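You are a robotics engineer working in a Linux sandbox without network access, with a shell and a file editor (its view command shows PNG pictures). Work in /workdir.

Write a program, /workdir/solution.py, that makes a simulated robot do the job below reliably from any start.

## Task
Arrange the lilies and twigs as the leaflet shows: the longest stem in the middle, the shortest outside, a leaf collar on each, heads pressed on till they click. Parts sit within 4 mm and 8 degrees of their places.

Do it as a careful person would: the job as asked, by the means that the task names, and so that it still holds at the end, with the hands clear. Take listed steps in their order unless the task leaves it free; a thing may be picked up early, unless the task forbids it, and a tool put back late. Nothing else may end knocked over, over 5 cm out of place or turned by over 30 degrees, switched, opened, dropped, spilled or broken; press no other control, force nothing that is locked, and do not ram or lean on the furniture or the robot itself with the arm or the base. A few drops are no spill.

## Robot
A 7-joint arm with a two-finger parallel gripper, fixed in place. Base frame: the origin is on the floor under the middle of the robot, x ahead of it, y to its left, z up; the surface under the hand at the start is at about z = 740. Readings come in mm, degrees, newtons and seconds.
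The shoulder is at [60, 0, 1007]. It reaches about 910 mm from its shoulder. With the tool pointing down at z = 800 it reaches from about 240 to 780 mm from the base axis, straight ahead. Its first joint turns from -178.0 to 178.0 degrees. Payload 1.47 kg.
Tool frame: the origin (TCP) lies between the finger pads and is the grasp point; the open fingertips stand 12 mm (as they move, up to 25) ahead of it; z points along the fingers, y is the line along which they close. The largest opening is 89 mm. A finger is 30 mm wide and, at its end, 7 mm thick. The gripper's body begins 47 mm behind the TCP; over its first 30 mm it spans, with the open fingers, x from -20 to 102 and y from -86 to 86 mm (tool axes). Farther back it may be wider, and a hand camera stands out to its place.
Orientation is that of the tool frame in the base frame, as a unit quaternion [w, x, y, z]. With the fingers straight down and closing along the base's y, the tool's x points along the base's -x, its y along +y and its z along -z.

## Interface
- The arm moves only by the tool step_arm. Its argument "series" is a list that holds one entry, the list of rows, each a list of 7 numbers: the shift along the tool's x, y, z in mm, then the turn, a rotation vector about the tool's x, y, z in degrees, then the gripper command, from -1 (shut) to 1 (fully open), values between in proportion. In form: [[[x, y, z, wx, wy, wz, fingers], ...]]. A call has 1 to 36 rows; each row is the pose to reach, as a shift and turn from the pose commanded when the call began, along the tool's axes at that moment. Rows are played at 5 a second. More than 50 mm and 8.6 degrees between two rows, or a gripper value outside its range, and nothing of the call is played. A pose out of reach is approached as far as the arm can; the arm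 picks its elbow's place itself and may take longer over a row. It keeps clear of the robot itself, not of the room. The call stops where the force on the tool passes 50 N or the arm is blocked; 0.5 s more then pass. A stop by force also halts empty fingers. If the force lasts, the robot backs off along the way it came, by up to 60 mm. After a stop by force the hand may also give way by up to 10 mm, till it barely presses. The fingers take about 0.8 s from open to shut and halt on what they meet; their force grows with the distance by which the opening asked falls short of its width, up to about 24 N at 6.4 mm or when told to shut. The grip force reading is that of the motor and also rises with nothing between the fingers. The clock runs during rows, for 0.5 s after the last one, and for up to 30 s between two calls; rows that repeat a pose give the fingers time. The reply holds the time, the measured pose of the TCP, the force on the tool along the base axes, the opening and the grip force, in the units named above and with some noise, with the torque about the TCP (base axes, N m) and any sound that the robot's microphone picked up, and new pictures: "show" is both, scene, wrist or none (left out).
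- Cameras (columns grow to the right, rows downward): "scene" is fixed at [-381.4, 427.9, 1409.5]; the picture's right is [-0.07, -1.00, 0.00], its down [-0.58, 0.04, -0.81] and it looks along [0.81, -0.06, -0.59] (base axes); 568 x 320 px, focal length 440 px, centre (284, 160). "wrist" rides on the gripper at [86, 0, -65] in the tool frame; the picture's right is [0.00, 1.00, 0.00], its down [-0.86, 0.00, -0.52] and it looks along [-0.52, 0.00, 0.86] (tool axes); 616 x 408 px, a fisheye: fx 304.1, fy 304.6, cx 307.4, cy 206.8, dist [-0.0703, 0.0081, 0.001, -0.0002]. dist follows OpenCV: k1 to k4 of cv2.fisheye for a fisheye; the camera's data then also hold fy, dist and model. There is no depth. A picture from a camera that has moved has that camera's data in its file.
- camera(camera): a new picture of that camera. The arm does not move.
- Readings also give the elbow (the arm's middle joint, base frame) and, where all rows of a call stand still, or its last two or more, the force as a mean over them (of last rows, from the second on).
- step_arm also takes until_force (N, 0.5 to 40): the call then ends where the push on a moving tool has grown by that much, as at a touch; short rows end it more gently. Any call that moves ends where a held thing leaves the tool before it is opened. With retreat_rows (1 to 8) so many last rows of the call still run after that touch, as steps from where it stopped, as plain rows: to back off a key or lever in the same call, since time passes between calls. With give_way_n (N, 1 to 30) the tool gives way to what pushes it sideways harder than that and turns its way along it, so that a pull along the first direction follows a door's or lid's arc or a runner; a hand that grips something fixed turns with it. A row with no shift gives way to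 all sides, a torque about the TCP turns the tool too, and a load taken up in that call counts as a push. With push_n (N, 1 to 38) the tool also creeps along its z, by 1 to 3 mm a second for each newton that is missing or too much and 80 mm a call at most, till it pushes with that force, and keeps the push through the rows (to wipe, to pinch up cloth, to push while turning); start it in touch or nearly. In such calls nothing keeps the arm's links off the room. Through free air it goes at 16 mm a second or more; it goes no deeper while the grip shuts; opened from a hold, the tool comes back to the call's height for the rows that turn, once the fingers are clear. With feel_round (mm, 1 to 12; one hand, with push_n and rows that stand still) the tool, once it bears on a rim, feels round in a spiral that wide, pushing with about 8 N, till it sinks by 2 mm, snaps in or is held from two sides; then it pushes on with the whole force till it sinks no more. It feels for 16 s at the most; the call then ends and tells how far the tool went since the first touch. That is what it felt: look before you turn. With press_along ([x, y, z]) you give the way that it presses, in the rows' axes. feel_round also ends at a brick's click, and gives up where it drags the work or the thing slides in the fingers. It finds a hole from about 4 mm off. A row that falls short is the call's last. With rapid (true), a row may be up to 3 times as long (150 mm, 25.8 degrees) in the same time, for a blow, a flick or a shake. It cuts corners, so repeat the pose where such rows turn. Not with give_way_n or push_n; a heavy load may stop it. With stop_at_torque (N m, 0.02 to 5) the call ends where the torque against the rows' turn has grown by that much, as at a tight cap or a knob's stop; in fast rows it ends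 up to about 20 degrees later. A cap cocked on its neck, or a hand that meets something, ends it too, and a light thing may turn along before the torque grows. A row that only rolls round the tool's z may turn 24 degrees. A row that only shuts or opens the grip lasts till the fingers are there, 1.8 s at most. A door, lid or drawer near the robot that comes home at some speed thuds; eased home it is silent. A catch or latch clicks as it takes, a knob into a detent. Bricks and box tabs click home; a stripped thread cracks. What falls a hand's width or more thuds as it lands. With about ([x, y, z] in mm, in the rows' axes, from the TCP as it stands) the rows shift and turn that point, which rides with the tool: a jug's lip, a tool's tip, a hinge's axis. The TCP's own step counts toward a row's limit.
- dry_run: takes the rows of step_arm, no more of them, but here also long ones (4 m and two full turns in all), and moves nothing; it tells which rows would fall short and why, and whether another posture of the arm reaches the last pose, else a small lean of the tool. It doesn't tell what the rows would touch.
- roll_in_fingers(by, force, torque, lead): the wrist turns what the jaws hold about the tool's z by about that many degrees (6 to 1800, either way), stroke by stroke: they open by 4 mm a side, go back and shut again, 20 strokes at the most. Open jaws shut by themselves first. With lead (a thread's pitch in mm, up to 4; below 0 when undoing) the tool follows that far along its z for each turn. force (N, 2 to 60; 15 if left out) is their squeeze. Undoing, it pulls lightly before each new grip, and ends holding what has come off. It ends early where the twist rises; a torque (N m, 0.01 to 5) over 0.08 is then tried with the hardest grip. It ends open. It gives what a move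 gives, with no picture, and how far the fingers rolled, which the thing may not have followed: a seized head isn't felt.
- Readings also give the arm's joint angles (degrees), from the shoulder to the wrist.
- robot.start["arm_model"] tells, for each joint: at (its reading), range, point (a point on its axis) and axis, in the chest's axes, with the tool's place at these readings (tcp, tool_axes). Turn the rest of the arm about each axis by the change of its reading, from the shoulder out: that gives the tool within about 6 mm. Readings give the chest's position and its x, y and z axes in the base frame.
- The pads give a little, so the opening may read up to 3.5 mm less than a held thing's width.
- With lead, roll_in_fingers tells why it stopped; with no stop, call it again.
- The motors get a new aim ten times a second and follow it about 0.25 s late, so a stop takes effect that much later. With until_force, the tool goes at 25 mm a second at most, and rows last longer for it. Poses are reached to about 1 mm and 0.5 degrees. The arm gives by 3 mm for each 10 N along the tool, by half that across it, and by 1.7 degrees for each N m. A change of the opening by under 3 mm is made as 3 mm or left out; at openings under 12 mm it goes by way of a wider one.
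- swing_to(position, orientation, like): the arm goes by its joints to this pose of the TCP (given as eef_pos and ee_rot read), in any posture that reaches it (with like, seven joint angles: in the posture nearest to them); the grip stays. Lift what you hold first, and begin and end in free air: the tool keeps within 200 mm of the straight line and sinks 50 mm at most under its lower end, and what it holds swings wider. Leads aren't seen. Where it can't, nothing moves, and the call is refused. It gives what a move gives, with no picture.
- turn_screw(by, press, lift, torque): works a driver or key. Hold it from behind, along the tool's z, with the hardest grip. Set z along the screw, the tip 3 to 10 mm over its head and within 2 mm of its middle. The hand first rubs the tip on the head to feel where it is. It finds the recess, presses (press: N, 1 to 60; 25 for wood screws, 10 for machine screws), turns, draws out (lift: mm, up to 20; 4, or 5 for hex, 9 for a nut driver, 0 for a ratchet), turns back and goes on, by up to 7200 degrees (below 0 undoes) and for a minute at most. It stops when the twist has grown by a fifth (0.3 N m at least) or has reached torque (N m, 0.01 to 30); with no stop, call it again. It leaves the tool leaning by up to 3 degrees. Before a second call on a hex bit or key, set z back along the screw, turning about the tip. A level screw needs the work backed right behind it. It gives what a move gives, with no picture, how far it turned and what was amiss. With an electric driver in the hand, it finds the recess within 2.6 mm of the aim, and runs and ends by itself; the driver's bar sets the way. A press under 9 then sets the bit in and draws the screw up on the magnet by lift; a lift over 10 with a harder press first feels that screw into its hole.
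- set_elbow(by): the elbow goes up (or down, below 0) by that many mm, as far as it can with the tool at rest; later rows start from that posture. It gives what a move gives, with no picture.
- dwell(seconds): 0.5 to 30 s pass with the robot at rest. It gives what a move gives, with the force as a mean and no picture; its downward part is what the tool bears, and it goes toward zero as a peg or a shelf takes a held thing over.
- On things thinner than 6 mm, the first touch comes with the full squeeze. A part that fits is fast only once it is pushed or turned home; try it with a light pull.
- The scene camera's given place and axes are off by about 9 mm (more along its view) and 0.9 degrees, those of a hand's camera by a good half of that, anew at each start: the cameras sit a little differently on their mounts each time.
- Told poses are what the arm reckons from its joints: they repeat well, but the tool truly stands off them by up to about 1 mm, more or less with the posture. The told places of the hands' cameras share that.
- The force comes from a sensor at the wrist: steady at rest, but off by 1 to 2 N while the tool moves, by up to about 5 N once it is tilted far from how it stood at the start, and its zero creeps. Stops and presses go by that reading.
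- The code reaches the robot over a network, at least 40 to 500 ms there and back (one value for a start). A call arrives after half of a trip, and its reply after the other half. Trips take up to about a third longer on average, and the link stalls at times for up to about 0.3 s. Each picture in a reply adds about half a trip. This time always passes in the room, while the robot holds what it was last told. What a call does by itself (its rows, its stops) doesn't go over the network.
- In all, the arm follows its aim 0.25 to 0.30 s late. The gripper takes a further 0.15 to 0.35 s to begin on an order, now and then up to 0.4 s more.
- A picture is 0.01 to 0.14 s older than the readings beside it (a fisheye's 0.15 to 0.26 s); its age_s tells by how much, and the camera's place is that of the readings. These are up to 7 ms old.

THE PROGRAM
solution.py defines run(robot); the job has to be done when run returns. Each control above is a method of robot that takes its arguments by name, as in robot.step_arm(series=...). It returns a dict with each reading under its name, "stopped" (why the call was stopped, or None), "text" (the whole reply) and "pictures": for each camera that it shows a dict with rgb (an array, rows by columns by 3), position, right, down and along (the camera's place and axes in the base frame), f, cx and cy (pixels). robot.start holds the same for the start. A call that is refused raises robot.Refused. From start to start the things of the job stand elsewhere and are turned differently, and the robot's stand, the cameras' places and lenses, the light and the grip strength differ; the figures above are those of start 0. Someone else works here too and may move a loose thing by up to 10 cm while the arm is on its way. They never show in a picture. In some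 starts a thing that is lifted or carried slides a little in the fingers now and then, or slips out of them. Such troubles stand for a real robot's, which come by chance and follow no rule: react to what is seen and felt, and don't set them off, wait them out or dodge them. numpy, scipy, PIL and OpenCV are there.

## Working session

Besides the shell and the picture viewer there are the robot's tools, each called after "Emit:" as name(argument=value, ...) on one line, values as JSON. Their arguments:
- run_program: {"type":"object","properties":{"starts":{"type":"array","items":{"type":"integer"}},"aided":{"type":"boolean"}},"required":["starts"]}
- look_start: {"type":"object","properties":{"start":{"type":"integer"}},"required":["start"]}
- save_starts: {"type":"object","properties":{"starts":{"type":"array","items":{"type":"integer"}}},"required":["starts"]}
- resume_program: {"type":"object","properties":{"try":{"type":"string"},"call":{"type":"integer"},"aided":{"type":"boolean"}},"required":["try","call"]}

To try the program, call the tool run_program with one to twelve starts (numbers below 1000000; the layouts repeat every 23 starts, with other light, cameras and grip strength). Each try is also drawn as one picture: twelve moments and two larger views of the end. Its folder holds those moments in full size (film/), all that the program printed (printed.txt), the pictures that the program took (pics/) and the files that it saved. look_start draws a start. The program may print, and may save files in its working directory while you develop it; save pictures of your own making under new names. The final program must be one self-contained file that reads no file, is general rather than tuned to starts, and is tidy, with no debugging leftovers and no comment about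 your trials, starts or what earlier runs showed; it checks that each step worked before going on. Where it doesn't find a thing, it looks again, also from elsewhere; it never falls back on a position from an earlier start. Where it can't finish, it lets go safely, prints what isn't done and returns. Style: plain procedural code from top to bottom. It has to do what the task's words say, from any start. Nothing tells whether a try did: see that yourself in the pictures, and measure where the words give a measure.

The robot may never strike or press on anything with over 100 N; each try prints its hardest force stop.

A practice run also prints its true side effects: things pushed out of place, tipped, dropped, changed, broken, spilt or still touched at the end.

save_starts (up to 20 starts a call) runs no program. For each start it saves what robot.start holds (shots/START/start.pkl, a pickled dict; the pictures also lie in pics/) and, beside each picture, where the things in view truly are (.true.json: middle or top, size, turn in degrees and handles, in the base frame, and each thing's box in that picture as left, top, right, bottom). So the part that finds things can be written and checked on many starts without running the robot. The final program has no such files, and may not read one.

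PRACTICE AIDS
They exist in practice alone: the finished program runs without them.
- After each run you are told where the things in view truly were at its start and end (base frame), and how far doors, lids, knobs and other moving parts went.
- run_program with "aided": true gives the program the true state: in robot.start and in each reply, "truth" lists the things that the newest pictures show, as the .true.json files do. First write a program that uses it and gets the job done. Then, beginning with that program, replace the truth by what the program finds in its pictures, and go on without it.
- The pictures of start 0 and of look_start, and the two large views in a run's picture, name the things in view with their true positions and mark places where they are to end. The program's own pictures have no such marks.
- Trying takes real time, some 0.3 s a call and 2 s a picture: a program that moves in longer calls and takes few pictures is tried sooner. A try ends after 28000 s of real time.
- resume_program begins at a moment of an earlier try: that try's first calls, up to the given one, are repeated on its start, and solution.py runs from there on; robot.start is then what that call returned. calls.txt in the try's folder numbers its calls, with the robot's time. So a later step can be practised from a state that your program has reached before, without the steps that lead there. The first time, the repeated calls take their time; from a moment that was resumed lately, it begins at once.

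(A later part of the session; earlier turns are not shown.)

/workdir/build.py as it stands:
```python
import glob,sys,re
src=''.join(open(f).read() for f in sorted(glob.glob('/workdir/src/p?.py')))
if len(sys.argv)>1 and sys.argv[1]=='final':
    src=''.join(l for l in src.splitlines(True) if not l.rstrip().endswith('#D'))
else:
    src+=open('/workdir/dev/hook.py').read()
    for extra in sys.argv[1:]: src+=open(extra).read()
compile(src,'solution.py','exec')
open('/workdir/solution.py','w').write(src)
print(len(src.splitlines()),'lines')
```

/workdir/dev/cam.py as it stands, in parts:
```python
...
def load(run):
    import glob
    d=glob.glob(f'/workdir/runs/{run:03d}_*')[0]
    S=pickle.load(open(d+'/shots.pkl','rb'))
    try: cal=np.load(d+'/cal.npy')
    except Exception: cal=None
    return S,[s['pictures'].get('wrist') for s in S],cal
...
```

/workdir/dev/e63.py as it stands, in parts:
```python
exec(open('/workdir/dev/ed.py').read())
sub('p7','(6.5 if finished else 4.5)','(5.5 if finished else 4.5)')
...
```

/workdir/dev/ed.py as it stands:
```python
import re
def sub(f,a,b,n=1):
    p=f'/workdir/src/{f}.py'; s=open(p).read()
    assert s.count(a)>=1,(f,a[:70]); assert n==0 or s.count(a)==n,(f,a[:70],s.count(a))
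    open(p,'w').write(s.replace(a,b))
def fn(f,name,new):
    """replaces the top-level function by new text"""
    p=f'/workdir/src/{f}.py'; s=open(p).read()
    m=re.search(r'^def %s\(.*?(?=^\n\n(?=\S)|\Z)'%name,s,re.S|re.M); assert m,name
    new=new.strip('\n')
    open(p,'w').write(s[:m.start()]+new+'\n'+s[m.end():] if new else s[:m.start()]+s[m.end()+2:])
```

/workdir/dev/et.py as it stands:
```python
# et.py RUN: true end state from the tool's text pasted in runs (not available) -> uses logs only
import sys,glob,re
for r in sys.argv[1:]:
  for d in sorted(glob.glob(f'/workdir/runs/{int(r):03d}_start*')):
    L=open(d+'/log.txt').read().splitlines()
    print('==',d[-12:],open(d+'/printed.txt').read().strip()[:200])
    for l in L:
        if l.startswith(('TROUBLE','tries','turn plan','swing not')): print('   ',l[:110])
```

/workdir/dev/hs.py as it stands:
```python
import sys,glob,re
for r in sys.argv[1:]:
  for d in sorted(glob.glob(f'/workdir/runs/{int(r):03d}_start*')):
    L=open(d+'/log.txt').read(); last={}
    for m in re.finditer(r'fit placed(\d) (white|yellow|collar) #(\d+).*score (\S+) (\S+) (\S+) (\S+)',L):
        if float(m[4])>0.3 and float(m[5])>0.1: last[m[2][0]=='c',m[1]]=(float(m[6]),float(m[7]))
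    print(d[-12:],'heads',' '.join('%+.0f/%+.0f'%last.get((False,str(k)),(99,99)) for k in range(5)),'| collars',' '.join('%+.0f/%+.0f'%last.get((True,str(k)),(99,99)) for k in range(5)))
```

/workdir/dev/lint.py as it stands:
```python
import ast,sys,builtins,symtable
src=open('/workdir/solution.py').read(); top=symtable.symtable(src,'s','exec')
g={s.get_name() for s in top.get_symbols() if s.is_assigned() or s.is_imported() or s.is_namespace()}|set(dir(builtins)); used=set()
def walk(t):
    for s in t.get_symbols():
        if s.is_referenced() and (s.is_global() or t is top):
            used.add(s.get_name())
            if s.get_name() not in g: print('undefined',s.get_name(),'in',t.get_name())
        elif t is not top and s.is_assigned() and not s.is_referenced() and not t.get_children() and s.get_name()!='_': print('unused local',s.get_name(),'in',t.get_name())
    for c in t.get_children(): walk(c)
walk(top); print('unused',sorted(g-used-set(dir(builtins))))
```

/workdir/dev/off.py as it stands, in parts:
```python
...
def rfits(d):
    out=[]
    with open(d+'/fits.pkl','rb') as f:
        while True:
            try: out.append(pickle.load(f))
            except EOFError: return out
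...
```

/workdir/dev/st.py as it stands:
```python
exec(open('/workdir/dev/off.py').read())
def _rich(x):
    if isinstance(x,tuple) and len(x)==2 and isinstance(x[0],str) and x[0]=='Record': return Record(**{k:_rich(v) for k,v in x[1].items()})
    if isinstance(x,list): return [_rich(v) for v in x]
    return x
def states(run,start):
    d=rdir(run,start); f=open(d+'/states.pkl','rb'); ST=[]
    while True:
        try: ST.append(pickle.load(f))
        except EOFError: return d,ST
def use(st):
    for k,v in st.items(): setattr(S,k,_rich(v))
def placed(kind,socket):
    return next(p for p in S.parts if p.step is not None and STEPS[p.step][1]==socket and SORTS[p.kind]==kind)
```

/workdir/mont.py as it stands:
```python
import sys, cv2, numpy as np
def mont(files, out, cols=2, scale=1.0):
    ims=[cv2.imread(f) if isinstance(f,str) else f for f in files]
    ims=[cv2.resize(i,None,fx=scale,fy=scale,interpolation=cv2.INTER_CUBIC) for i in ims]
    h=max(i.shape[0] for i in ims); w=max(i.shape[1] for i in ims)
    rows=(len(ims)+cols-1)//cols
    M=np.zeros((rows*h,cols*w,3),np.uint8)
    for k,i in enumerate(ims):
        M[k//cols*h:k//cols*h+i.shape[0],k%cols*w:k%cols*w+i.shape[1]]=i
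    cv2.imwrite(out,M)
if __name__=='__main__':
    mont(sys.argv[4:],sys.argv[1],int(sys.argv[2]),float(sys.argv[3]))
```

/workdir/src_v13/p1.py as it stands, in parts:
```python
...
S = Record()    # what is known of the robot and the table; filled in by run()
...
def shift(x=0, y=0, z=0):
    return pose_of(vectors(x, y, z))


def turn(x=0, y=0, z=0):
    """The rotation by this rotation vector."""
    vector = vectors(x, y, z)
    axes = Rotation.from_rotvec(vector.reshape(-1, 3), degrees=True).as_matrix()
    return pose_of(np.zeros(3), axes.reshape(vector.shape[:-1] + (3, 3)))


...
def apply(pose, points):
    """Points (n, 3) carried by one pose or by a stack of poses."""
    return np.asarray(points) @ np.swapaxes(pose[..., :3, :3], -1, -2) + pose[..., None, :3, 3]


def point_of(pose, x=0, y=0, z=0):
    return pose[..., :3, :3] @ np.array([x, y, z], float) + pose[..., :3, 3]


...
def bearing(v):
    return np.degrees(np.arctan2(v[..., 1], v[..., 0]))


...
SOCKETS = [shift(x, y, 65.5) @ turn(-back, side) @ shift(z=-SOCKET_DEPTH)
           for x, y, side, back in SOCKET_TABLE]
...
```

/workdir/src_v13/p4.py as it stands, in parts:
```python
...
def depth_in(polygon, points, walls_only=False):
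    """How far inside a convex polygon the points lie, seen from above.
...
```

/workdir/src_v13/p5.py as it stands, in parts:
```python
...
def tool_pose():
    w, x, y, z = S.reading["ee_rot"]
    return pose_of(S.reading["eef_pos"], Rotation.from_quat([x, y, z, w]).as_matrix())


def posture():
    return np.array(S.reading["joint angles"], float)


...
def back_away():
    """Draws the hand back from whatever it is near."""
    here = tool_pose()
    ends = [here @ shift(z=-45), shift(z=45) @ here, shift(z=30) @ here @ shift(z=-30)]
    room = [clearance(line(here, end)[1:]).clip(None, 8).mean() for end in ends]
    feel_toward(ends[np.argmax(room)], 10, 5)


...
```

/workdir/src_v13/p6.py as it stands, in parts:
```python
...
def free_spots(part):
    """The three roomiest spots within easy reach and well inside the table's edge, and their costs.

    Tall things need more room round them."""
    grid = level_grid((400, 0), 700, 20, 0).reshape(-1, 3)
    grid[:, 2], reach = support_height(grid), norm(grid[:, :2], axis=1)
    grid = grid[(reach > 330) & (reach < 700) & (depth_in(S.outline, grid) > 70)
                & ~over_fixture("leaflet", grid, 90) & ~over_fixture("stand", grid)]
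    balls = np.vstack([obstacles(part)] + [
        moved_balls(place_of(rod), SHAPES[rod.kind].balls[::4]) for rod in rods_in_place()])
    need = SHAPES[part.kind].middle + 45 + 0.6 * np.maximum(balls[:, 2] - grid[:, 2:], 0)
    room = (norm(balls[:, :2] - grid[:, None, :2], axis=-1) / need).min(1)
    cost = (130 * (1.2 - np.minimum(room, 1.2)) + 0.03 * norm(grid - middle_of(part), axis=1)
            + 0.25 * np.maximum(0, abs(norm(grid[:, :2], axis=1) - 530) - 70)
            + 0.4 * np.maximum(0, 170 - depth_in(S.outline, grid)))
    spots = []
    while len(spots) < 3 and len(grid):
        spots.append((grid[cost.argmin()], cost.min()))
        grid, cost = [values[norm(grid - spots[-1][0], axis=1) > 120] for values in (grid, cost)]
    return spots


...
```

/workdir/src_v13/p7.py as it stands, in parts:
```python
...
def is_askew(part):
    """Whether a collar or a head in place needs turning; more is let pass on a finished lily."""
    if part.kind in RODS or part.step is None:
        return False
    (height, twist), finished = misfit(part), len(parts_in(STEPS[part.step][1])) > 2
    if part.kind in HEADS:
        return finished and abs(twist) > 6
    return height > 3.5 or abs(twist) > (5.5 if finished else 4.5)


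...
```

```bash
cd /workdir && n=$(grep -n "=== step 17" runs/042_start200/log.txt | head -1 | cut -d: -f1); sed -n "$n,+75p" runs/042_start200/log.txt | cut -c1-210 | grep -v "fit stand"
```

```text
=== step 17 [('yellow', 3, 0)] call 498 t 1275 real 924
plan yellow [695.5 -44.1 760.2] n 1 None
plan yellow [695.5 -44.1 760.2] n 18 (array([ 61.5,  56. , -90. ,   0. ,   0. ]), '58+68', array([ -27.1,   43.8,   29.9,   81.6,  -23.1,   55.2, -147.8]))
  fit part yellow #502 p177 d [-1.3  2.3 -0.7  0.2  0.3 -2.5] score 0.76 
plan yellow [695.2 -42.6 762.2] n 5 (array([ 61.5,  56. , -90. ,   0. ,   0. ]), '61+68', array([ -24.4,   44.5,   28.5,   78.9,  -24.3,   58.2, -146.2]))
  fit part yellow #505 p178 d [ 0.1 -0.1  0.2  0.1  0.2  0.2] score 0.76 
plan yellow [695.3 -42.7 762. ] n 4 (array([ 61.5,  56. , -90. ,   0. ,   0. ]), '56+68', array([ -24.4,   44.6,   28.5,   78.7,  -24. ,   58.3, -146.5]))
gap 56.1 56 [ 0.2 -0.1 -0.5 -0.   0.1  0.1]
  fit load yellow #514 p180 d [-1.4 -0.7  0.2  0.4  0.8  0. ] score 0.73 0.75 
=== step 17 [('yellow', 3, 0)] call 519 t 1332 real 955
plan yellow [  1.3 661.4 753.4] n 2 (array([ 61.5,  56. , -45. ,   0. ,   0. ]), '28+10', array([100.3,  33.3,   8.2,  98.1, -44.6,  46.4,  97.7]))
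  fit part yellow #523 p182 d [-1.2  1.  -1.4  0.4  1.9  1.6] score 0.79 
plan yellow [  2.8 661.9 753.5] n 1 (array([ 61.5,  56. , -45. ,   0. ,   0. ]), '33+10', array([101.2,  33.8,   8.1,  97.9, -47.1,  47.6,  98.6]))
  call 524 stopped in row 1: the arm was blocked (arm near the robot's body); the commanded pose is now the measured one []
TROUBLE the arm did not get where it was sent 
=== step 17 [('yellow', 3, 0)] call 524 t 1341 real 960
  call 525 stopped in row 1: the arm was blocked (arm near the robot's body); the commanded pose is now the measured one []
plan yellow [  2.8 661.9 753.5] n 2 (array([ 61.5,  56. , -45. ,   0. ,   0. ]), '29+10', array([101.2,  33.8,   8.1,  97.9, -47.1,  47.6,  98.6]))
  call 526 stopped in row 1: the arm was blocked (arm near the robot's body); the commanded pose is now the measured one []
TROUBLE the arm did not get where it was sent 
=== step 17 [('yellow', 3, 0)] call 526 t 1343 real 961
  call 527 stopped in row 1: the arm was blocked (arm near the robot's body); the commanded pose is now the measured one []
plan yellow [  2.8 661.9 753.5] n 2 (array([ 61.5,  56. , -45. ,   0. ,   0. ]), '29+10', array([101.2,  33.8,   8.1,  97.9, -47.1,  47.6,  98.6]))
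  call 528 stopped in row 1: the arm was blocked (arm near the robot's body); the commanded pose is now the measured one []
TROUBLE the arm did not get where it was sent 
=== step 17 [('yellow', 3, 0)] call 528 t 1345 real 962
  call 529 stopped in row 1: the arm was blocked (arm near the robot's body); the commanded pose is now the measured one []
plan yellow [  2.8 661.9 753.5] n 5 (array([ 61.5,  56. , -55. ,   0. ,   0. ]), '28+31', array([ 96.8,  35.1,   9.6,  92.9, -33. ,  49.3,  84.3]))
  fit part yellow #532 p184 d [-0.9  0.3  0.5  0.   0.3  0.6] score 0.77 
plan yellow [  2.5 661.9 754.4] n 2 (array([ 61.5,  56. , -55. ,   0. ,   0. ]), '30+31', array([ 97.1,  35.3,   9.6,  92.5, -33.3,  50. ,  84.2]))
  fit part yellow #535 p185 d [ 0.6 -0.4 -0.3 -0.3 -0.7  0.5] score 0.76 
plan yellow [  2.5 662.1 754.1] n 2 (array([ 61.5,  56. , -55. ,   0. ,   0. ]), '30+31', array([ 96.9,  36. ,   9.9,  91.1, -32.4,  51.3,  83. ]))
gap 56.1 56 [ 0.4  0.4  0.4  0.2  0.  -0.1]
  fit load yellow #542 p187 d [-0.5 -0.9 -1.1  0.  -0.4 -0.6] score 0.71 0.76 
=== step 17 [('yellow', 3, 0)] call 547 t 1384 real 985
plan yellow [ -0.3 660.6 753. ] n 1 (array([ 61.5,  56. , -45. ,   0. ,   0. ]), '19+10', array([ 94.1,  22. ,  -0. , 124.1, -21.6,   5.7,  25.1]))
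  fit part yellow #551 p189 d [-1.4  1.1  0.3  1.1  1.5  1.2] score 0.80 
plan yellow [ -0.2 660.5 753.8] n 1 (array([ 61.5,  56. , -45. ,   0. ,   0. ]), '26+10', array([ 88.6,  22.3,   3.8, 123.6, -42.7,   5. ,  43. ]))
  fit part yellow #554 p190 d [-0.1  0.2  0.2  0.2  0.1  0.6] score 0.79 
plan yellow [ -0.2 660.3 754. ] n 1 (array([ 61.5,  56. , -45. ,   0. ,   0. ]), '24+10', array([ 89.4,  22.3,   2.9, 123.4, -45.1,   5.3,  45.3]))
gap 56.1 56 [ 0.5 -0.4 -0.2  0.   0.1 -0.2]
  fit load yellow #564 p192 d [-0.4 -0.9 -2.4 -0.2  1.1 -0.2] score 0.82 0.82 
  fit placed3 medium #564 p192 d [ 0.5  0.2 -0.   0.1 -0.9 -0. ] score 0.91 0.10 
  fit load yellow #567 p194 d [-0.2  0.1 -0.3 -0.2  0.7 -0.4] score 0.83 0.83 
  fit placed3 medium #567 p194 d [ 0.6  0.6  0.  -0.2 -0.6  0. ] score 0.94 0.20 
engage [-0.9  0. ] False height 0.8 of 12.5 [0.2, 0.2, 0.7]
press True False height -0.1 [-1.0, 1.2, 13.0]
  call 571 None ['heard: snap']
press True True height -2.4 [-1.2, 1.4, 16.0]
  fit placed3 yellow #576 p196 d [ 1.  -1.6 -1.   1.8  0.4  1.8] score 0.82 0.56 -1.04 2.28 
=== step 18 [('white', 2, 0)] call 576 t 1446 real 1031
plan white [ 585.1 -114.8  749.6] n 4 (array([ 61.5,  56. , -25. ,   0. ,   0. ]), '37+7', array([ -40. ,   31.3,   -1. ,  110.8,   57.6,   66.4, -138.6]))
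  fit part white #582 p198 d [-3.9 -0.3  1.9 -2.3  1.9 23.4] score 0.70 
plan white [ 586.6 -117.3  752.2] n 1 None
TROUBLE the white head cannot be taken as it lies 
=== step 18 [('white', 2, 0)] call 582 t 1462 real 1039
plan white [ 586.6 -117.3  752.2] n 1 None
plan white [ 586.6 -117.3  752.2] n 14 (array([ 61.5,  49.6, -90. ,   0. ,   1. ]), '56+59', array([-11. ,  30. ,  -0.4,  96.9,  -9.1,  63.6, -66.9]))
  fit part white #587 p200 d [  0.6   0.2   0.1   0.1  -0.4 -23.7] score 0.52 
  found white lying [ 577.6 -132.3  758. ] 0.53 [-0.5 -0.9  0.2]
plan white [ 586.6 -117.5  751.8] n 7 (array([ 61.5,  56. , -55. ,   0. ,   0. ]), '58+55', array([ -27.9,   21.3,    0.8,  114.2,   31.4,   49. , -109.8]))
  fit part white #590 p201 d [ 0.5  0.1 -0.3  0.7 -1.5 -2.4] score 0.53 
  found white lying [ 574.6 -132.5  758. ] 0.54 [-0.5 -0.9  0.2]
plan white [ 586.7 -117.1  752.2] n 3 (array([ 61.5,  56. , -55. ,   0. ,   0. ]), '32+55', array([ -27.2,   22.6,    0.7,  111.3,   28.1,   51.7, -105.2]))
gap 48.7 56 [ 1.1  0.5  0.1 -0.   0.3 -0. ]
TROUBLE the fingers did not close on the white head as planned 
=== step 18 [('white', 2, 0)] call 594 t 1493 real 1058
plan white [ 586.7 -117.1  752.2] n 11 (array([ 61.5,  56. , -65. ,   0. ,   0. ]), '38+54', array([-22.3,  21.9,   0.6, 110.5,  15.6,  50.2, -92.2]))
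  fit part white #599 p203 d [-1.5  2.3  0.2 -0.6  1.2  7. ] score 0.59 
plan white [ 588.9 -118.8  751.6] n 4 (array([ 61.5,  56. , -65. ,   0. ,   0. ]), '48+54', array([-22.4,  17.5,   1. , 119.1,  19.5,  40. , -98.5]))
  fit part white #602 p204 d [ 0.5  0.1 -0.3  0.3 -0.9 -2.8] score 0.58 
plan white [ 589.1 -118.5  751.5] n 3 (array([ 61.5,  56. , -65. ,   0. ,   0. ]), '42+54', array([-22.2,  19.4,   0.8, 115.3,  17. ,  44.3, -95.3]))
gap 49.6 56 [ 0.1  0.1  0.5  0.3 -0.2  0.1]
TROUBLE the fingers did not close on the white head as planned 
=== step 18 [('white', 2, 0)] call 606 t 1520 real 1072
```

```bash
cd /workdir && awk '$1>=515 && $1<=533' runs/042_start200/replies.txt | cut -c1-150; grep -l "near the robot's body" runs/0[23]*/log.txt runs/04*/log.txt | head -20; n=$(grep -n "call 606 t" runs/042_start200/log.txt | head -1 | cut -d: -f1); sed -n "$n,+32p" runs/042_start200/log.txt | cut -c1-170 | grep -v "fit stand"
```

```text
515 1321.6 [-18.6, 644.8, 830.5] [0.1, 0.4, -0.8] 56.1 25.6 [84. 54. 16. 59. -0. 77. 55.] None []
516 1322.9 [-20.0, 643.7, 795.7] [0.5, 0.1, -0.5] 56.1 25.8 [84. 56. 16. 61. -0. 73. 55.] None []
517 1326.3 [-19.2, 645.3, 775.6] [0.2, 0.2, -0.5] 56.1 25.9 [84. 59. 16. 60. -1. 72. 54.] stopped in row 13: the force on the tool changed by as much 
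518 1328.1 [-19.2, 645.3, 775.6] [0.0, 0.1, -0.8] 67.9 0.1 [84. 59. 16. 60. -1. 72. 54.] None []
519 1331.6 [-6.5, 656.4, 837.7] [0.3, 0.5, -1.0] 67.6 0.0 [84. 59. 16. 50. -1. 82. 54.] None []
520 1334.1 [-6.2, 656.5, 838.4] [0.3, 0.4, -1.0] 25.1 0.1 [84. 59. 16. 50. -1. 82. 54.] None []
521 1336.5 [-52.3, 617.0, 834.1] [0.1, -0.1, -0.3] 25.1 0.0 [109.  33.  -3.  99. -38.  43.  94.] None []
522 1338.0 [-31.4, 592.7, 834.8] [0.2, 0.1, -0.5] 25.1 0.1 [109.  28.  -4. 107. -39.  40.  95.] None []
523 1339.8 [-72.6, 642.4, 833.5] [0.1, -0.2, -0.4] 25.1 0.1 [110.  38.  -2.  90. -36.  47.  93.] None []
524 1341.1 [-72.4, 642.3, 833.6] [0.4, -0.1, -0.4] 25.1 0.0 [110.  38.  -2.  90. -36.  47.  93.] stopped in row 1: the arm was blocked (arm near the r
525 1341.9 [-72.5, 642.3, 833.5] [0.2, 0.0, -0.1] 25.1 0.1 [110.  38.  -2.  90. -36.  47.  93.] stopped in row 1: the arm was blocked (arm near the ro
526 1342.9 [-72.5, 642.3, 833.5] [0.2, 0.2, -0.2] 25.1 0.0 [110.  38.  -2.  90. -36.  47.  93.] stopped in row 1: the arm was blocked (arm near the ro
527 1343.7 [-72.6, 642.3, 833.4] [0.3, 0.0, -0.3] 25.1 0.1 [110.  38.  -2.  90. -36.  47.  93.] stopped in row 1: the arm was blocked (arm near the ro
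528 1344.7 [-72.5, 642.2, 833.4] [0.2, 0.1, -0.3] 25.1 0.1 [110.  38.  -2.  90. -36.  47.  93.] stopped in row 1: the arm was blocked (arm near the ro
529 1345.5 [-72.6, 642.2, 833.2] [0.3, -0.2, -0.3] 25.1 0.0 [110.  38.  -2.  90. -36.  47.  93.] stopped in row 1: the arm was blocked (arm near the r
530 1347.6 [-43.8, 625.7, 838.8] [0.3, 0.2, -0.3] 25.1 0.1 [102.  35.   3.  93. -28.  48.  82.] None []
531 1349.1 [-21.2, 600.2, 839.4] [0.1, 0.0, -0.2] 25.1 0.0 [101.  29.   2. 102. -29.  44.  82.] None []
532 1350.8 [-65.0, 649.6, 836.7] [0.0, -0.1, -0.6] 25.1 0.0 [104.  41.   3.  84. -28.  52.  81.] None []
533 1352.8 [-44.3, 625.3, 839.2] [-0.2, 0.4, -0.6] 25.1 0.0 [102.  35.   3.  93. -29.  48.  82.] None []
runs/026_start72/log.txt
runs/027_start40/log.txt
runs/042_start200/log.txt
=== step 18 [('white', 2, 0)] call 606 t 1520 real 1072
plan white [ 589.1 -118.5  751.5] n 8 (array([ 61.5,  56. , -35. ,   0. ,   0. ]), '31+68', array([ -36.4,   27.7,   -0.3,  111.2,   50.5,   60. , -132.3]))
  fit part white #611 p206 d [  0.5  -0.7   0.4  -2.3   0.1 -32. ] score 0.65 
plan white [ 588.7 -119.   750.6] n 14 (array([ 61.5,  49.6, -45. ,   0. ,   2. ]), '76+65', array([ -33. ,   26.1,    0.8,  110. ,   41.2,   56.6, -121.8]))
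  fit part white #614 p207 d [-0.1 -0.1  0.4  0.4 -0.1  0. ] score 0.63 
plan white [ 588.5 -119.3  751. ] n 14 (array([ 61.5,  49.6, -45. ,   0. ,   1. ]), '65+65', array([ -32.9,   25.9,    0.8,  110.2,   41. ,   56.3, -121.4]))
gap 49.6 49.6 [-0.3 -0.2 -0.3 -0.1 -0.   0.1]
hub [ 75.  -14.    8.5  87.    0.  106.   51.6]
  fit load white #625 p209 d [ 0.3 -0.4  0.   0.6 -0.5  0.2] score 0.80 0.81 
=== step 18 [('white', 2, 0)] call 630 t 1582 real 1108
plan white [ -0.2 661.4 760.1] n 1 (array([ 61.5,  56. , -35. ,   0. ,   0. ]), '34+7', array([106.7,  22.5,  -6. , 132.7,  20.4, -13.8,  -9.6]))
  fit part white #634 p211 d [ 3.8  4.2  1.5  0.5  0.  -1.7] score 0.74 
plan white [  1.2 658.4 755.5] n 1 (array([ 61.5,  56. , -35. ,   0. ,   0. ]), '38+7', array([102. ,  22.7,  -1.2, 133.1,  21.9, -14.6, -10.7]))
  fit part white #637 p212 d [ 0.1 -0.  -0.1 -0.4 -0.1 -0.7] score 0.75 
plan white [  1.3 658.5 755.4] n 1 (array([ 61.5,  56. , -35. ,   0. ,   0. ]), '28+7', array([ 98.9,  22.6,   1. , 133.5,  18.6, -15.1,  -8.5]))
gap 56.1 56 [-0.7 -0.2 -0.4  0.1 -0.2  0.2]
  fit load white #646 p214 d [-0.  -0.5 -1.9 -0.3  1.7  0. ] score 0.52 0.51 
  fit placed2 long #646 p214 d [ 1.9  1.1 -0.  -0.4 -0.2 -0. ] score 0.93 0.32 
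  fit load white #649 p216 d [-1.   0.1 -1.2 -0.   0.5 -0. ] score 0.61 0.62 
  fit placed2 long #649 p216 d [ 0.2 -0.  -0.   0.1 -0.2 -0. ] score 0.93 0.40 
engage [-0.9  0. ] False height 0.2 of 12.5 [0.5, 0.1, 0.4]
  call 652 None ['heard: snap']
press True True height -1.3 [-0.2, 0.4, 13.1]
upright [ 0.4 -0.2  0. ]
  fit placed2 white #658 p218 d [-1.1  0.5  1.4  0.1 -0.2  1.2] score 0.65 0.75 1.36 1.27 
=== step 19 [] call 658 t 1645 real 1150
  fit placed5 twig #664 p222 d [ 0.5 -0.6  0.   0.4  0.1  0. ] score 0.64 0.85 
  fit placed6 twig #664 p222 d [ 0.1  0.1 -0.   0.3 -0.9  0. ] score 0.61 0.89 
  fit placed7 twig #664 p222 d [ 0.2 -0.1  0.  -0.2 -0.4  0. ] score 0.57 0.91 
  fit placed8 twig #664 p222 d [-0.2  0.1 -0.   1.6  0.7 -0. ] score 0.65 0.77 
```

```bash
cd /workdir && cat > dev/e64.py <<'EOF'
exec(open('/workdir/dev/ed.py').read())
sub('p5','''    """Draws the hand back from whatever it is near."""
    here = tool_pose()
    ends = [here @ shift(z=-45), shift(z=45) @ here, shift(z=30) @ here @ shift(z=-30)]
''','''    """Draws the hand back from whatever it is near, and a blocked arm from the robot's body."""
    here = tool_pose()
    ends = [here @ shift(z=-45), shift(z=45) @ here, shift(z=30) @ here @ shift(z=-30)]
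    if "body" in (S.reading["stopped"] or "") and abs(posture()[0]) > 90:
        ends = turn(z=-5 * np.sign(posture()[0])) @ ends
''')
sub('p6','''            + 0.4 * np.maximum(0, 170 - depth_in(S.outline, grid)))
''','''            + 0.4 * np.maximum(0, 170 - depth_in(S.outline, grid))
            + np.maximum(0, abs(bearing(grid)) - 70))
''')
sub('p7','return finished and abs(twist) > 6','return finished and abs(twist) > 5')
EOF
python dev/e64.py && python build.py && python dev/lint.py | grep -v "unused local"; awk 'length>100 && !/#D/' src/*.py; python - <<'EOF'
exec(open('/workdir/dev/off.py').read())
print((turn(z=-5*np.sign(110.))@[shift(0,600,800),shift(0,600,845)])[:,:3,3])
EOF
```

```text
2887 lines
unused ['DEFAULTS', 'log_grasps', 'run', 'stem_shape']
[[ 52.29 597.72 800.  ]
 [ 52.29 597.72 845.  ]]
```

Emit:
run_program(starts=[207,209,210,215,220,228])

```text
start 207: the program ran to its end; ended at 1559 s after 596 calls; force stops 0; side effects: none; picture: runs/043_start207/film.png
truly, at the start (base frame, mm): wooden flower stand middle [419.0, 328.0, 773.0], turned -60.0 degrees; short green stem middle [129.0, 522.0, 796.0], turned -39.0 degrees; green leaf collar middle [335.0, 141.0, 755.0], turned -64.0 degrees; medium green stem middle [167.0, 569.0, 808.0], turned -39.0 degrees; green leaf collar middle [280.0, 215.0, 755.0], turned -155.0 degrees; long green stem middle [213.0, 531.0, 821.0], turned -39.0 degrees; green leaf collar middle [739.0, 92.0, 767.0], turned -59.0 degrees; medium green stem middle [222.0, 446.0, 808.0], turned -39.0 degrees; green leaf collar middle [546.0, 417.0, 755.0], turned 83.0 degrees; short green stem middle [175.0, 484.0, 796.0], turned -39.0 degrees; green leaf collar middle [654.0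, 221.0, 767.0], turned 67.0 degrees; brown willow twig middle [228.0, 617.0, 852.0], turned -39.0 degrees; brown willow twig middle [298.0, 560.0, 852.0], turned -39.0 degrees; brown willow twig middle [279.0, 678.0, 852.0], turned -39.0 degrees; brown willow twig middle [348.0, 621.0, 852.0], turned -39.0 degrees; white lily head middle [402.0, 131.0, 755.0], turned -73.0 degrees
truly, at the end (base frame, mm): wooden flower stand middle [419.0, 328.0, 773.0], turned -60.0 degrees; green leaf collar middle [399.0, 316.0, 891.0], turned -160.0 degrees; medium green stem middle [435.0, 254.0, 840.0], turned -86.0 degrees; green leaf collar middle [362.0, 382.0, 866.0], turned 54.0 degrees; green leaf collar middle [328.0, 440.0, 840.0], turned 174.0 degrees; green leaf collar middle [437.0, 251.0, 866.0], turned -175.0 degrees; green leaf collar middle [471.0, 193.0, 840.0], turned -120.0 degrees; brown willow twig middle [438.0, 384.0, 883.0], turned 0.0 degrees; brown willow twig middle [399.0, 451.0, 882.0], turned -39.0 degrees; brown willow twig middle [516.0, 248.0, 882.0], turned 180.0 degrees; brown willow twig middle [478.0, 316.0, 883.0], turned -18.0 degrees; white lily head middle [477.0, 183.0, 895.0], turned 60.0 degrees; yellow lily head middle [440.0, 245.0, 921.0], turned -59.0 degrees; white lily head middle [323.0, 450.0, 895.0], turned 54.0 degrees; yellow lily head middle [358.0, 389.0, 921.0], turned 61.0 degrees; white lily head middle [400.0, 316.0, 947.0], turned -5.0 degrees
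All twigs, stems, collars and heads are in place.

start 209: the program ran to its end; ended at 1759 s after 668 calls; force stops 0; side effects: none; picture: runs/043_start209/film.png
truly, at the start (base frame, mm): wooden flower stand middle [527.0, 343.0, 773.0], turned 164.0 degrees; short green stem middle [98.0, 500.0, 796.0], turned -68.0 degrees; green leaf collar middle [444.0, 187.0, 755.0], turned 164.0 degrees; medium green stem middle [154.0, 522.0, 808.0], turned -68.0 degrees; green leaf collar middle [614.0, -114.0, 749.0], turned 67.0 degrees; long green stem middle [176.0, 466.0, 821.0], turned -68.0 degrees; green leaf collar middle [608.0, -71.0, 767.0], turned 19.0 degrees; medium green stem middle [142.0, 388.0, 808.0], turned -68.0 degrees; green leaf collar middle [435.0, 66.0, 755.0], turned -38.0 degrees; short green stem middle [120.0, 444.0, 796.0], turned -68.0 degrees; green leaf collar middle [858.0, 152.0, 755.0], turned -78.0 degrees; brown willow twig middle [231.0, 534.0, 852.0], turned -69.0 degrees; brown willow twig middle [264.0, 450.0, 852.0], turned -69.0 degrees; brown willow twig middle [304.0, 563.0, 852.0], turned -69.0 degrees; brown willow twig middle [338.0, 480.0, 852.0], turned -69.0 degrees; white lily head middle [887.0, -19.0, 755.0], turned -119.0 degrees
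truly, at the end (base frame, mm): wooden flower stand middle [527.0, 343.0, 773.0], turned 164.0 degrees; green leaf collar middle [397.0, 404.0, 840.0], turned -72.0 degrees; medium green stem middle [602.0, 344.0, 840.0], turned -95.0 degrees; green leaf collar middle [533.0, 363.0, 891.0], turned -116.0 degrees; long green stem middle [533.0, 364.0, 853.0], turned -85.0 degrees; green leaf collar middle [461.0, 384.0, 866.0], turned -130.0 degrees; green leaf collar middle [670.0, 324.0, 840.0], turned -136.0 degrees; green leaf collar middle [606.0, 342.0, 866.0], turned -80.0 degrees; brown willow twig middle [627.0, 267.0, 882.0], turned 153.0 degrees; brown willow twig middle [402.0, 334.0, 882.0], turned -5.0 degrees; brown willow twig middle [474.0, 312.0, 883.0], turned 176.0 degrees; brown willow twig middle [552.0, 289.0, 883.0], turned -16.0 degrees; white lily head middle [533.0, 364.0, 947.0], turned -78.0 degrees; yellow lily head middle [454.0, 385.0, 921.0], turned -76.0 degrees; white lily head middle [386.0, 408.0, 895.0], turned 42.0 degrees; yellow lily head middle [613.0, 340.0, 921.0], turned -78.0 degrees
All twigs, stems, collars and heads are in place.

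start 210: the program ran to its end; ended at 1593 s after 625 calls; force stops 0; side effects: none; picture: runs/043_start210/film.png
truly, at the start (base frame, mm): wooden flower stand middle [457.0, 412.0, 773.0], turned 137.0 degrees; short green stem middle [72.0, 514.0, 796.0], turned -39.0 degrees; green leaf collar middle [277.0, 223.0, 755.0], turned -177.0 degrees; medium green stem middle [109.0, 561.0, 808.0], turned -39.0 degrees; green leaf collar middle [595.0, 401.0, 755.0], turned 133.0 degrees; long green stem middle [156.0, 523.0, 821.0], turned -39.0 degrees; green leaf collar middle [472.0, 237.0, 755.0], turned 174.0 degrees; medium green stem middle [165.0, 439.0, 808.0], turned -39.0 degrees; green leaf collar middle [642.0, 175.0, 767.0], turned -39.0 degrees; short green stem middle [119.0, 476.0, 796.0], turned -39.0 degrees; green leaf collar middle [532.0, 96.0, 767.0], turned 163.0 degrees; brown willow twig middle [170.0, 609.0, 852.0], turned -39.0 degrees; brown willow twig middle [241.0, 553.0, 852.0], turned -39.0 degrees; brown willow twig middle [220.0, 671.0, 852.0], turned -39.0 degrees; brown willow twig middle [290.0, 615.0, 852.0], turned -39.0 degrees; white lily head middle [852.0, 26.0, 755.0], turned 135.0 degrees
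truly, at the end (base frame, mm): wooden flower stand middle [457.0, 412.0, 773.0], turned 137.0 degrees; short green stem middle [574.0, 334.0, 827.0], turned -77.0 degrees; green leaf collar middle [417.0, 480.0, 866.0], turned -159.0 degrees; medium green stem middle [420.0, 477.0, 840.0], turned -53.0 degrees; green leaf collar middle [469.0, 426.0, 891.0], turned -143.0 degrees; long green stem middle [471.0, 427.0, 853.0], turned -67.0 degrees; green leaf collar middle [368.0, 525.0, 840.0], turned -101.0 degrees; medium green stem middle [525.0, 379.0, 840.0], turned -83.0 degrees; green leaf collar middle [577.0, 331.0, 840.0], turned 13.0 degrees; short green stem middle [371.0, 523.0, 827.0], turned -54.0 degrees; green leaf collar middle [528.0, 377.0, 866.0], turned -108.0 degrees; brown willow twig middle [456.0, 352.0, 883.0], turned 3.0 degrees; brown willow twig middle [513.0, 300.0, 882.0], turned -9.0 degrees; brown willow twig middle [342.0, 460.0, 882.0], turned -172.0 degrees; brown willow twig middle [398.0, 407.0, 883.0], turned 6.0 degrees; white lily head middle [468.0, 424.0, 947.0], turned -105.0 degrees
All twigs, stems, collars and heads are in place.

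start 215: the program ran to its end; ended at 1714 s after 612 calls; force stops 0; side effects: none; picture: runs/043_start215/film.png
truly, at the start (base frame, mm): wooden flower stand middle [439.0, 297.0, 773.0], turned -142.0 degrees; short green stem middle [159.0, 422.0, 796.0], turned -40.0 degrees; green leaf collar middle [501.0, 80.0, 755.0], turned 53.0 degrees; medium green stem middle [198.0, 468.0, 808.0], turned -40.0 degrees; green leaf collar middle [549.0, 81.0, 747.0], turned 52.0 degrees; long green stem middle [244.0, 430.0, 821.0], turned -40.0 degrees; green leaf collar middle [721.0, -99.0, 767.0], turned -46.0 degrees; medium green stem middle [251.0, 345.0, 808.0], turned -40.0 degrees; green leaf collar middle [425.0, 40.0, 755.0], turned -44.0 degrees; short green stem middle [205.0, 384.0, 796.0], turned -40.0 degrees; green leaf collar middle [690.0, -24.0, 767.0], turned -134.0 degrees; brown willow twig middle [259.0, 516.0, 852.0], turned -40.0 degrees; brown willow twig middle [329.0, 458.0, 852.0], turned -40.0 degrees; brown willow twig middle [310.0, 577.0, 852.0], turned -40.0 degrees; brown willow twig middle [380.0, 519.0, 852.0], turned -40.0 degrees; white lily head middle [833.0, 40.0, 767.0], turned -43.0 degrees
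truly, at the end (base frame, mm): wooden flower stand middle [439.0, 297.0, 773.0], turned -142.0 degrees; green leaf collar middle [366.0, 267.0, 866.0], turned 102.0 degrees; medium green stem middle [482.0, 359.0, 840.0], turned -78.0 degrees; green leaf collar middle [426.0, 314.0, 891.0], turned -62.0 degrees; long green stem middle [426.0, 315.0, 853.0], turned -76.0 degrees; green leaf collar middle [314.0, 226.0, 840.0], turned 162.0 degrees; medium green stem middle [369.0, 270.0, 840.0], turned -46.0 degrees; green leaf collar middle [484.0, 362.0, 866.0], turned 152.0 degrees; green leaf collar middle [537.0, 403.0, 840.0], turned -86.0 degrees; brown willow twig middle [375.0, 190.0, 882.0], turned -28.0 degrees; brown willow twig middle [436.0, 237.0, 883.0], turned -32.0 degrees; brown willow twig middle [559.0, 336.0, 882.0], turned -19.0 degrees; brown willow twig middle [498.0, 286.0, 883.0], turned -35.0 degrees; white lily head middle [546.0, 411.0, 895.0], turned 99.0 degrees; yellow lily head middle [490.0, 366.0, 921.0], turned 100.0 degrees; white lily head middle [304.0, 218.0, 894.0], turned -139.0 degrees
All twigs, stems, collars and heads are in place.

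start 220: the program ran to its end; ended at 1458 s after 568 calls; force stops 0; side effects: none; picture: runs/043_start220/film.png
truly, at the start (base frame, mm): wooden flower stand middle [452.0, -100.0, 773.0], turned -175.0 degrees; short green stem middle [308.0, 206.0, 796.0], turned -88.0 degrees; green leaf collar middle [240.0, -388.0, 755.0], turned 76.0 degrees; medium green stem middle [368.0, 208.0, 808.0], turned -88.0 degrees; green leaf collar middle [476.0, -401.0, 767.0], turned -23.0 degrees; long green stem middle [371.0, 148.0, 821.0], turned -88.0 degrees; green leaf collar middle [443.0, -486.0, 767.0], turned -78.0 degrees; medium green stem middle [313.0, 86.0, 808.0], turned -88.0 degrees; green leaf collar middle [463.0, -632.0, 767.0], turned 98.0 degrees; short green stem middle [311.0, 146.0, 796.0], turned -88.0 degrees; green leaf collar middle [580.0, -279.0, 755.0], turned -77.0 degrees; brown willow twig middle [445.0, 195.0, 852.0], turned -88.0 degrees; brown willow twig middle [449.0, 105.0, 852.0], turned -88.0 degrees; brown willow twig middle [524.0, 198.0, 852.0], turned -88.0 degrees; brown willow twig middle [528.0, 108.0, 852.0], turned -88.0 degrees; white lily head middle [268.0, -519.0, 755.0], turned -25.0 degrees
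truly, at the end (base frame, mm): wooden flower stand middle [452.0, -100.0, 773.0], turned -175.0 degrees; green leaf collar middle [525.0, -71.0, 866.0], turned -58.0 degrees; medium green stem middle [521.0, -71.0, 840.0], turned -80.0 degrees; green leaf collar middle [375.0, -84.0, 866.0], turned 71.0 degrees; green leaf collar middle [308.0, -90.0, 840.0], turned 130.0 degrees; green leaf collar middle [450.0, -77.0, 891.0], turned -94.0 degrees; short green stem middle [312.0, -90.0, 827.0], turned -127.0 degrees; green leaf collar middle [592.0, -64.0, 840.0], turned 62.0 degrees; brown willow twig middle [340.0, -154.0, 882.0], turned -80.0 degrees; brown willow twig middle [495.0, -141.0, 883.0], turned -72.0 degrees; brown willow twig middle [415.0, -147.0, 883.0], turned -67.0 degrees; brown willow twig middle [573.0, -133.0, 882.0], turned -75.0 degrees; white lily head middle [297.0, -92.0, 895.0], turned -113.0 degrees; yellow lily head middle [532.0, -70.0, 921.0], turned -172.0 degrees; white lily head middle [604.0, -63.0, 895.0], turned 64.0 degrees; yellow lily head middle [368.0, -84.0, 921.0], turned -113.0 degrees
All twigs, stems, collars and heads are in place.

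start 228: the program ran to its end; ended at 1697 s after 687 calls; force stops 0; side effects: none; picture: runs/043_start228/film.png
truly, at the start (base frame, mm): wooden flower stand middle [293.0, 441.0, 773.0], turned -42.0 degrees; short green stem middle [-31.0, 590.0, 796.0], turned -33.0 degrees; green leaf collar middle [221.0, 315.0, 755.0], turned 122.0 degrees; medium green stem middle [2.0, 640.0, 808.0], turned -33.0 degrees; green leaf collar middle [412.0, 162.0, 767.0], turned -60.0 degrees; long green stem middle [52.0, 607.0, 821.0], turned -33.0 degrees; green leaf collar middle [500.0, 223.0, 767.0], turned 144.0 degrees; medium green stem middle [69.0, 524.0, 808.0], turned -33.0 degrees; green leaf collar middle [452.0, 57.0, 747.0], turned 119.0 degrees; short green stem middle [19.0, 557.0, 796.0], turned -33.0 degrees; green leaf collar middle [605.0, 419.0, 755.0], turned 139.0 degrees; brown willow twig middle [57.0, 695.0, 852.0], turned -33.0 degrees; brown willow twig middle [133.0, 645.0, 852.0], turned -33.0 degrees; brown willow twig middle [101.0, 761.0, 852.0], turned -33.0 degrees; brown willow twig middle [176.0, 712.0, 852.0], turned -33.0 degrees; white lily head middle [325.0, 297.0, 755.0], turned -85.0 degrees
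truly, at the end (base frame, mm): wooden flower stand middle [293.0, 441.0, 773.0], turned -42.0 degrees; green leaf collar middle [222.0, 474.0, 866.0], turned -107.0 degrees; medium green stem middle [332.0, 376.0, 840.0], turned -76.0 degrees; green leaf collar middle [335.0, 374.0, 866.0], turned 21.0 degrees; long green stem middle [278.0, 424.0, 853.0], turned -75.0 degrees; green leaf collar middle [173.0, 520.0, 840.0], turned 13.0 degrees; medium green stem middle [225.0, 472.0, 840.0], turned -76.0 degrees; green leaf collar middle [278.0, 424.0, 891.0], turned -142.0 degrees; green leaf collar middle [384.0, 329.0, 840.0], turned 83.0 degrees; brown willow twig middle [294.0, 500.0, 883.0], turned 68.0 degrees; brown willow twig middle [236.0, 552.0, 882.0], turned -25.0 degrees; brown willow twig middle [410.0, 395.0, 882.0], turned -142.0 degrees; brown willow twig middle [353.0, 447.0, 883.0], turned -107.0 degrees; white lily head middle [278.0, 423.0, 947.0], turned -103.0 degrees; yellow lily head middle [340.0, 369.0, 921.0], turned 78.0 degrees; white lily head middle [163.0, 528.0, 894.0], turned 136.0 degrees
All twigs, stems, collars and heads are in place.
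```

```bash
cd /workdir && python dev/et.py 43; python dev/hs.py 43; grep -n -e upright -e "placed2" runs/043_start210/log.txt | cut -c1-140; ls start0/pics; cat start0/pics/000_scene.json | head -c 700; ls shots | head -3; python -c "
import json,glob
f=glob.glob('shots/*/pics/*scene.true.json')[0]; t=json.load(open(f)); print(f, type(t)); 
for x in (t if isinstance(t,list) else t.get('things',t)): print(str(x)[:260]) if 'stand' in str(x) or 'place' in str(x) else None"
```

```text
== 043_start207 All twigs, stems, collars and heads are in place.
    TROUBLE the white head slipped out of the fingers 
    tries [2, 1, 1, 1, 1, 1, 1, 1, 1, 1, 1, 1, 1, 1, 1, 1, 1, 1, 2, 1]
== 043_start209 All twigs, stems, collars and heads are in place.
    tries [2, 1, 1, 1, 1, 1, 1, 1, 1, 1, 1, 2, 2, 3, 1, 1, 1, 1, 2, 1]
== 043_start210 All twigs, stems, collars and heads are in place.
    TROUBLE the white head has been moved 
    tries [1, 1, 1, 1, 1, 1, 1, 1, 1, 1, 1, 1, 1, 1, 2, 2, 2, 2, 2, 1]
== 043_start215 All twigs, stems, collars and heads are in place.
    TROUBLE the white head cannot be taken as it lies 
    tries [1, 1, 1, 1, 1, 1, 1, 1, 1, 1, 1, 1, 1, 2, 1, 3, 1, 1, 2, 1]
== 043_start220 All twigs, stems, collars and heads are in place.
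    tries [2, 1, 1, 1, 1, 1, 1, 1, 1, 1, 1, 1, 1, 1, 1, 1, 1, 2, 1, 1]
== 043_start228 All twigs, stems, collars and heads are in place.
    TROUBLE there is no free way to the next place 
    tries [4, 1, 1, 1, 1, 1, 1, 1, 1, 1, 1, 1, 1, 4, 1, 1, 1, 1, 1, 1]
043_start207 heads -1/-4 -1/+2 +1/-3 -1/-0 +0/+0 | collars -0/-3 -2/-0 +0/-0 +0/-1 -1/-2
043_start209 heads +1/-0 -1/+0 +2/-1 -0/-0 +0/-0 | collars +1/+3 +1/+2 +2/+0 +0/+0 -1/+1
043_start210 heads +1/-0 +0/-0 +2/-2 +1/-2 +2/-0 | collars +2/-0 +1/+1 +1/+0 +2/-0 +1/-2
043_start215 heads +2/+0 +1/-0 +1/+0 -1/-0 +4/+0 | collars +2/-0 +0/-1 +0/-1 +0/-2 +2/+0
043_start220 heads +2/-3 -1/+3 +2/-0 +1/+0 +1/+0 | collars -0/+0 -0/+2 -1/+0 -0/+1 -1/+1
043_start228 heads -0/+0 +0/+3 +2/-0 -0/+0 +1/+1 | collars +2/-1 +1/+0 +1/+1 +1/-2 +3/+1
112:  fit placed2 long #140 p59 d [-0.4 -1.1 -0.  -0.3 -0.  -0. ] score 0.77 0.93 
262:  fit placed2 long #362 p136 d [ 0.1 -0.5 -0.  -0.3  0.1 -0. ] score 0.79 0.82 
265:  fit placed2 long #365 p138 d [-0.3 -0.5 -0.  -0.4  0.2  0. ] score 0.78 0.84 
268:  fit placed2 long #371 p140 d [ 0.1  0.4  0.   0.1 -0.1 -0. ] score 0.92 0.20 
269:  fit placed2 collar #371 p140 d [ 0.6  0.   0.9  0.2  0.6 -0.1] score 0.87 0.36 0.87 -0.24 
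404:  fit placed2 long #606 p203 d [ 0.   0.1  0.  -0.   0.3  0. ] score 0.94 0.18 
407:  fit placed2 long #609 p205 d [ 0.3  1.5  0.   0.7 -0.4 -0. ] score 0.90 0.25 
412:upright [ 0.6 -0.7  0. ]
413:  fit placed2 white #619 p207 d [ 4.4  1.3  1.  -0.5  1.8 -0. ] score 0.53 0.65 0.95 -0.15 
423:  fit placed2 collar #625 p211 d [ 2.5  0.2 -0.1 -0.1  1.4  0.3] score 0.92 0.21 0.75 0.08 
428:  fit placed2 white #625 p211 d [-0.5  0.6  1.3  0.   0.3 -1.9] score 0.61 0.52 2.30 -2.04 
000_scene.json
000_scene.png
000_wrist.json
000_wrist.png
{"position": [-381.4, 427.9, 1409.5], "right": [-0.0746, -0.9972, 0.0], "down": [-0.5849, 0.0437, -0.8099], "along": [0.8077, -0.0604, -0.5865], "f": 439.6, "cx": 284.0, "cy": 160.0, "age_s": 0.115}0
1
10
shots/3/pics/000_scene.true.json <class 'dict'>
{'name': 'wooden flower stand', 'centre': [457.0, 412.0, 773.0], 'size': [330.0, 105.0, 67.0], 'yaw': 137.0, 'tilt': 0, 'foot_top_z': [740.0, 807.0], 'box': [210, 102, 315, 191]}
```

View /workdir/start0/pics/000_scene.png

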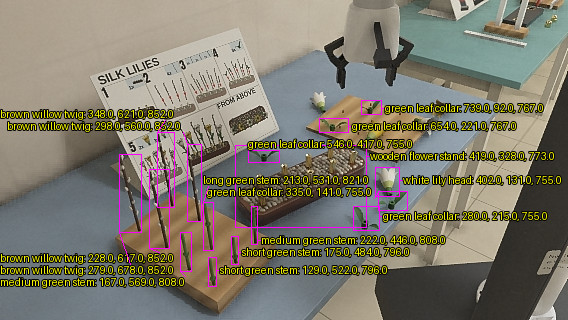

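```bash
cd /workdir && cat > dev/t46.py <<'EOF'
exec(open('/workdir/dev/st.py').read())
true={200:((421,399,142),(435,417)),204:((547,21,-117),(527,32)),206:((414,356,-27),(401,333)),207:((419,328,-60),(400,316)),209:((527,343,164),(533,364)),210:((457,412,137),(468,424)),228:((293,441,-42),(278,423))}
for d in sorted(glob.glob('/workdir/runs/04[23]_start*')+glob.glob('/workdir/runs/03[79]_start*')):
    n=int(d.split('start')[1]); out=[]
    for F in rfits(d):
        if F['tag']=='placed2' and F['kind']=='white':
            p=point_of(inv(F['fixtures']['stand']@SOCKETS[2])@F['after'],z=30); out.append('(%+.1f %+.1f s%.2f)'%(p[0],p[1],F['score'][0]))
    t=''
    if n in true:
        (x,y,a),h=true[n]; t='true %s'%apply(inv(shift(x,y,740)@turn(z=a)@SOCKETS[2]),[[*h,947]])[0,:2]
    print(n,' '.join(out),t)
EOF
python dev/t46.py
```

```text
186 (-0.9 +1.3 s0.41) (-0.3 +2.3 s0.62) 
188 (-0.1 -1.2 s0.44) (+0.3 -0.5 s0.77) 
189 (-2.6 -0.4 s0.32) (-1.9 +0.7 s0.59) 
190 (+0.5 -0.5 s0.55) (+0.6 -1.6 s0.52) 
191 (-2.1 -3.6 s0.28) (-1.8 -3.3 s0.55) (-2.1 -3.5 s0.50) 
205 (+0.2 +0.4 s0.43) (+0.7 +0.0 s0.56) 
193 (+0.5 -0.8 s0.40) (+0.0 -1.1 s0.79) 
194 (+0.1 +0.4 s0.60) (+0.7 +0.8 s0.58) 
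195 (+0.4 -0.5 s0.49) (+0.6 -1.2 s0.50) 
196 (+1.0 +0.3 s0.57) (+1.6 +0.8 s0.56) 
198 (-1.6 -1.6 s0.41) (-0.4 -0.3 s0.47) 
199 (-1.0 -0.5 s0.47) (-1.5 +0.0 s0.61) (-1.5 -0.6 s0.68) 
200 (+0.2 -1.2 s0.65) (+0.2 +0.3 s0.56) true [ 0.05 -0.5 ]
201 (-0.9 -0.5 s0.63) (-0.3 -1.7 s0.48) 
202 (+0.0 +1.3 s0.42) (+0.2 +1.7 s0.61) 
203 (-1.1 -0.2 s0.45) (+1.0 -0.6 s0.48) 
204 (+0.5 +1.4 s0.49) (+0.2 +0.7 s0.55) true [-0.72 -0.51]
206 (-3.2 -3.6 s0.43) (-1.5 -4.5 s0.58) true [-1.14 -4.1 ]
207 (+0.8 -0.6 s0.57) (+2.2 +0.1 s0.48) true [ 0.89 -0.15]
209 (-1.3 +1.2 s0.45) (-0.1 +1.0 s0.67) true [0.02 0.46]
210 (+1.3 +5.4 s0.53) (+0.7 +5.5 s0.61) true [0.14 6.02]
215 (-0.4 +0.2 s0.59) (+0.5 +1.0 s0.46) 
220 (+1.4 +0.1 s0.44) (+1.8 +0.2 s0.69) 
228 (+1.0 -0.1 s0.46) (+1.0 -0.3 s0.52) true [ 0.9  -1.11]
```

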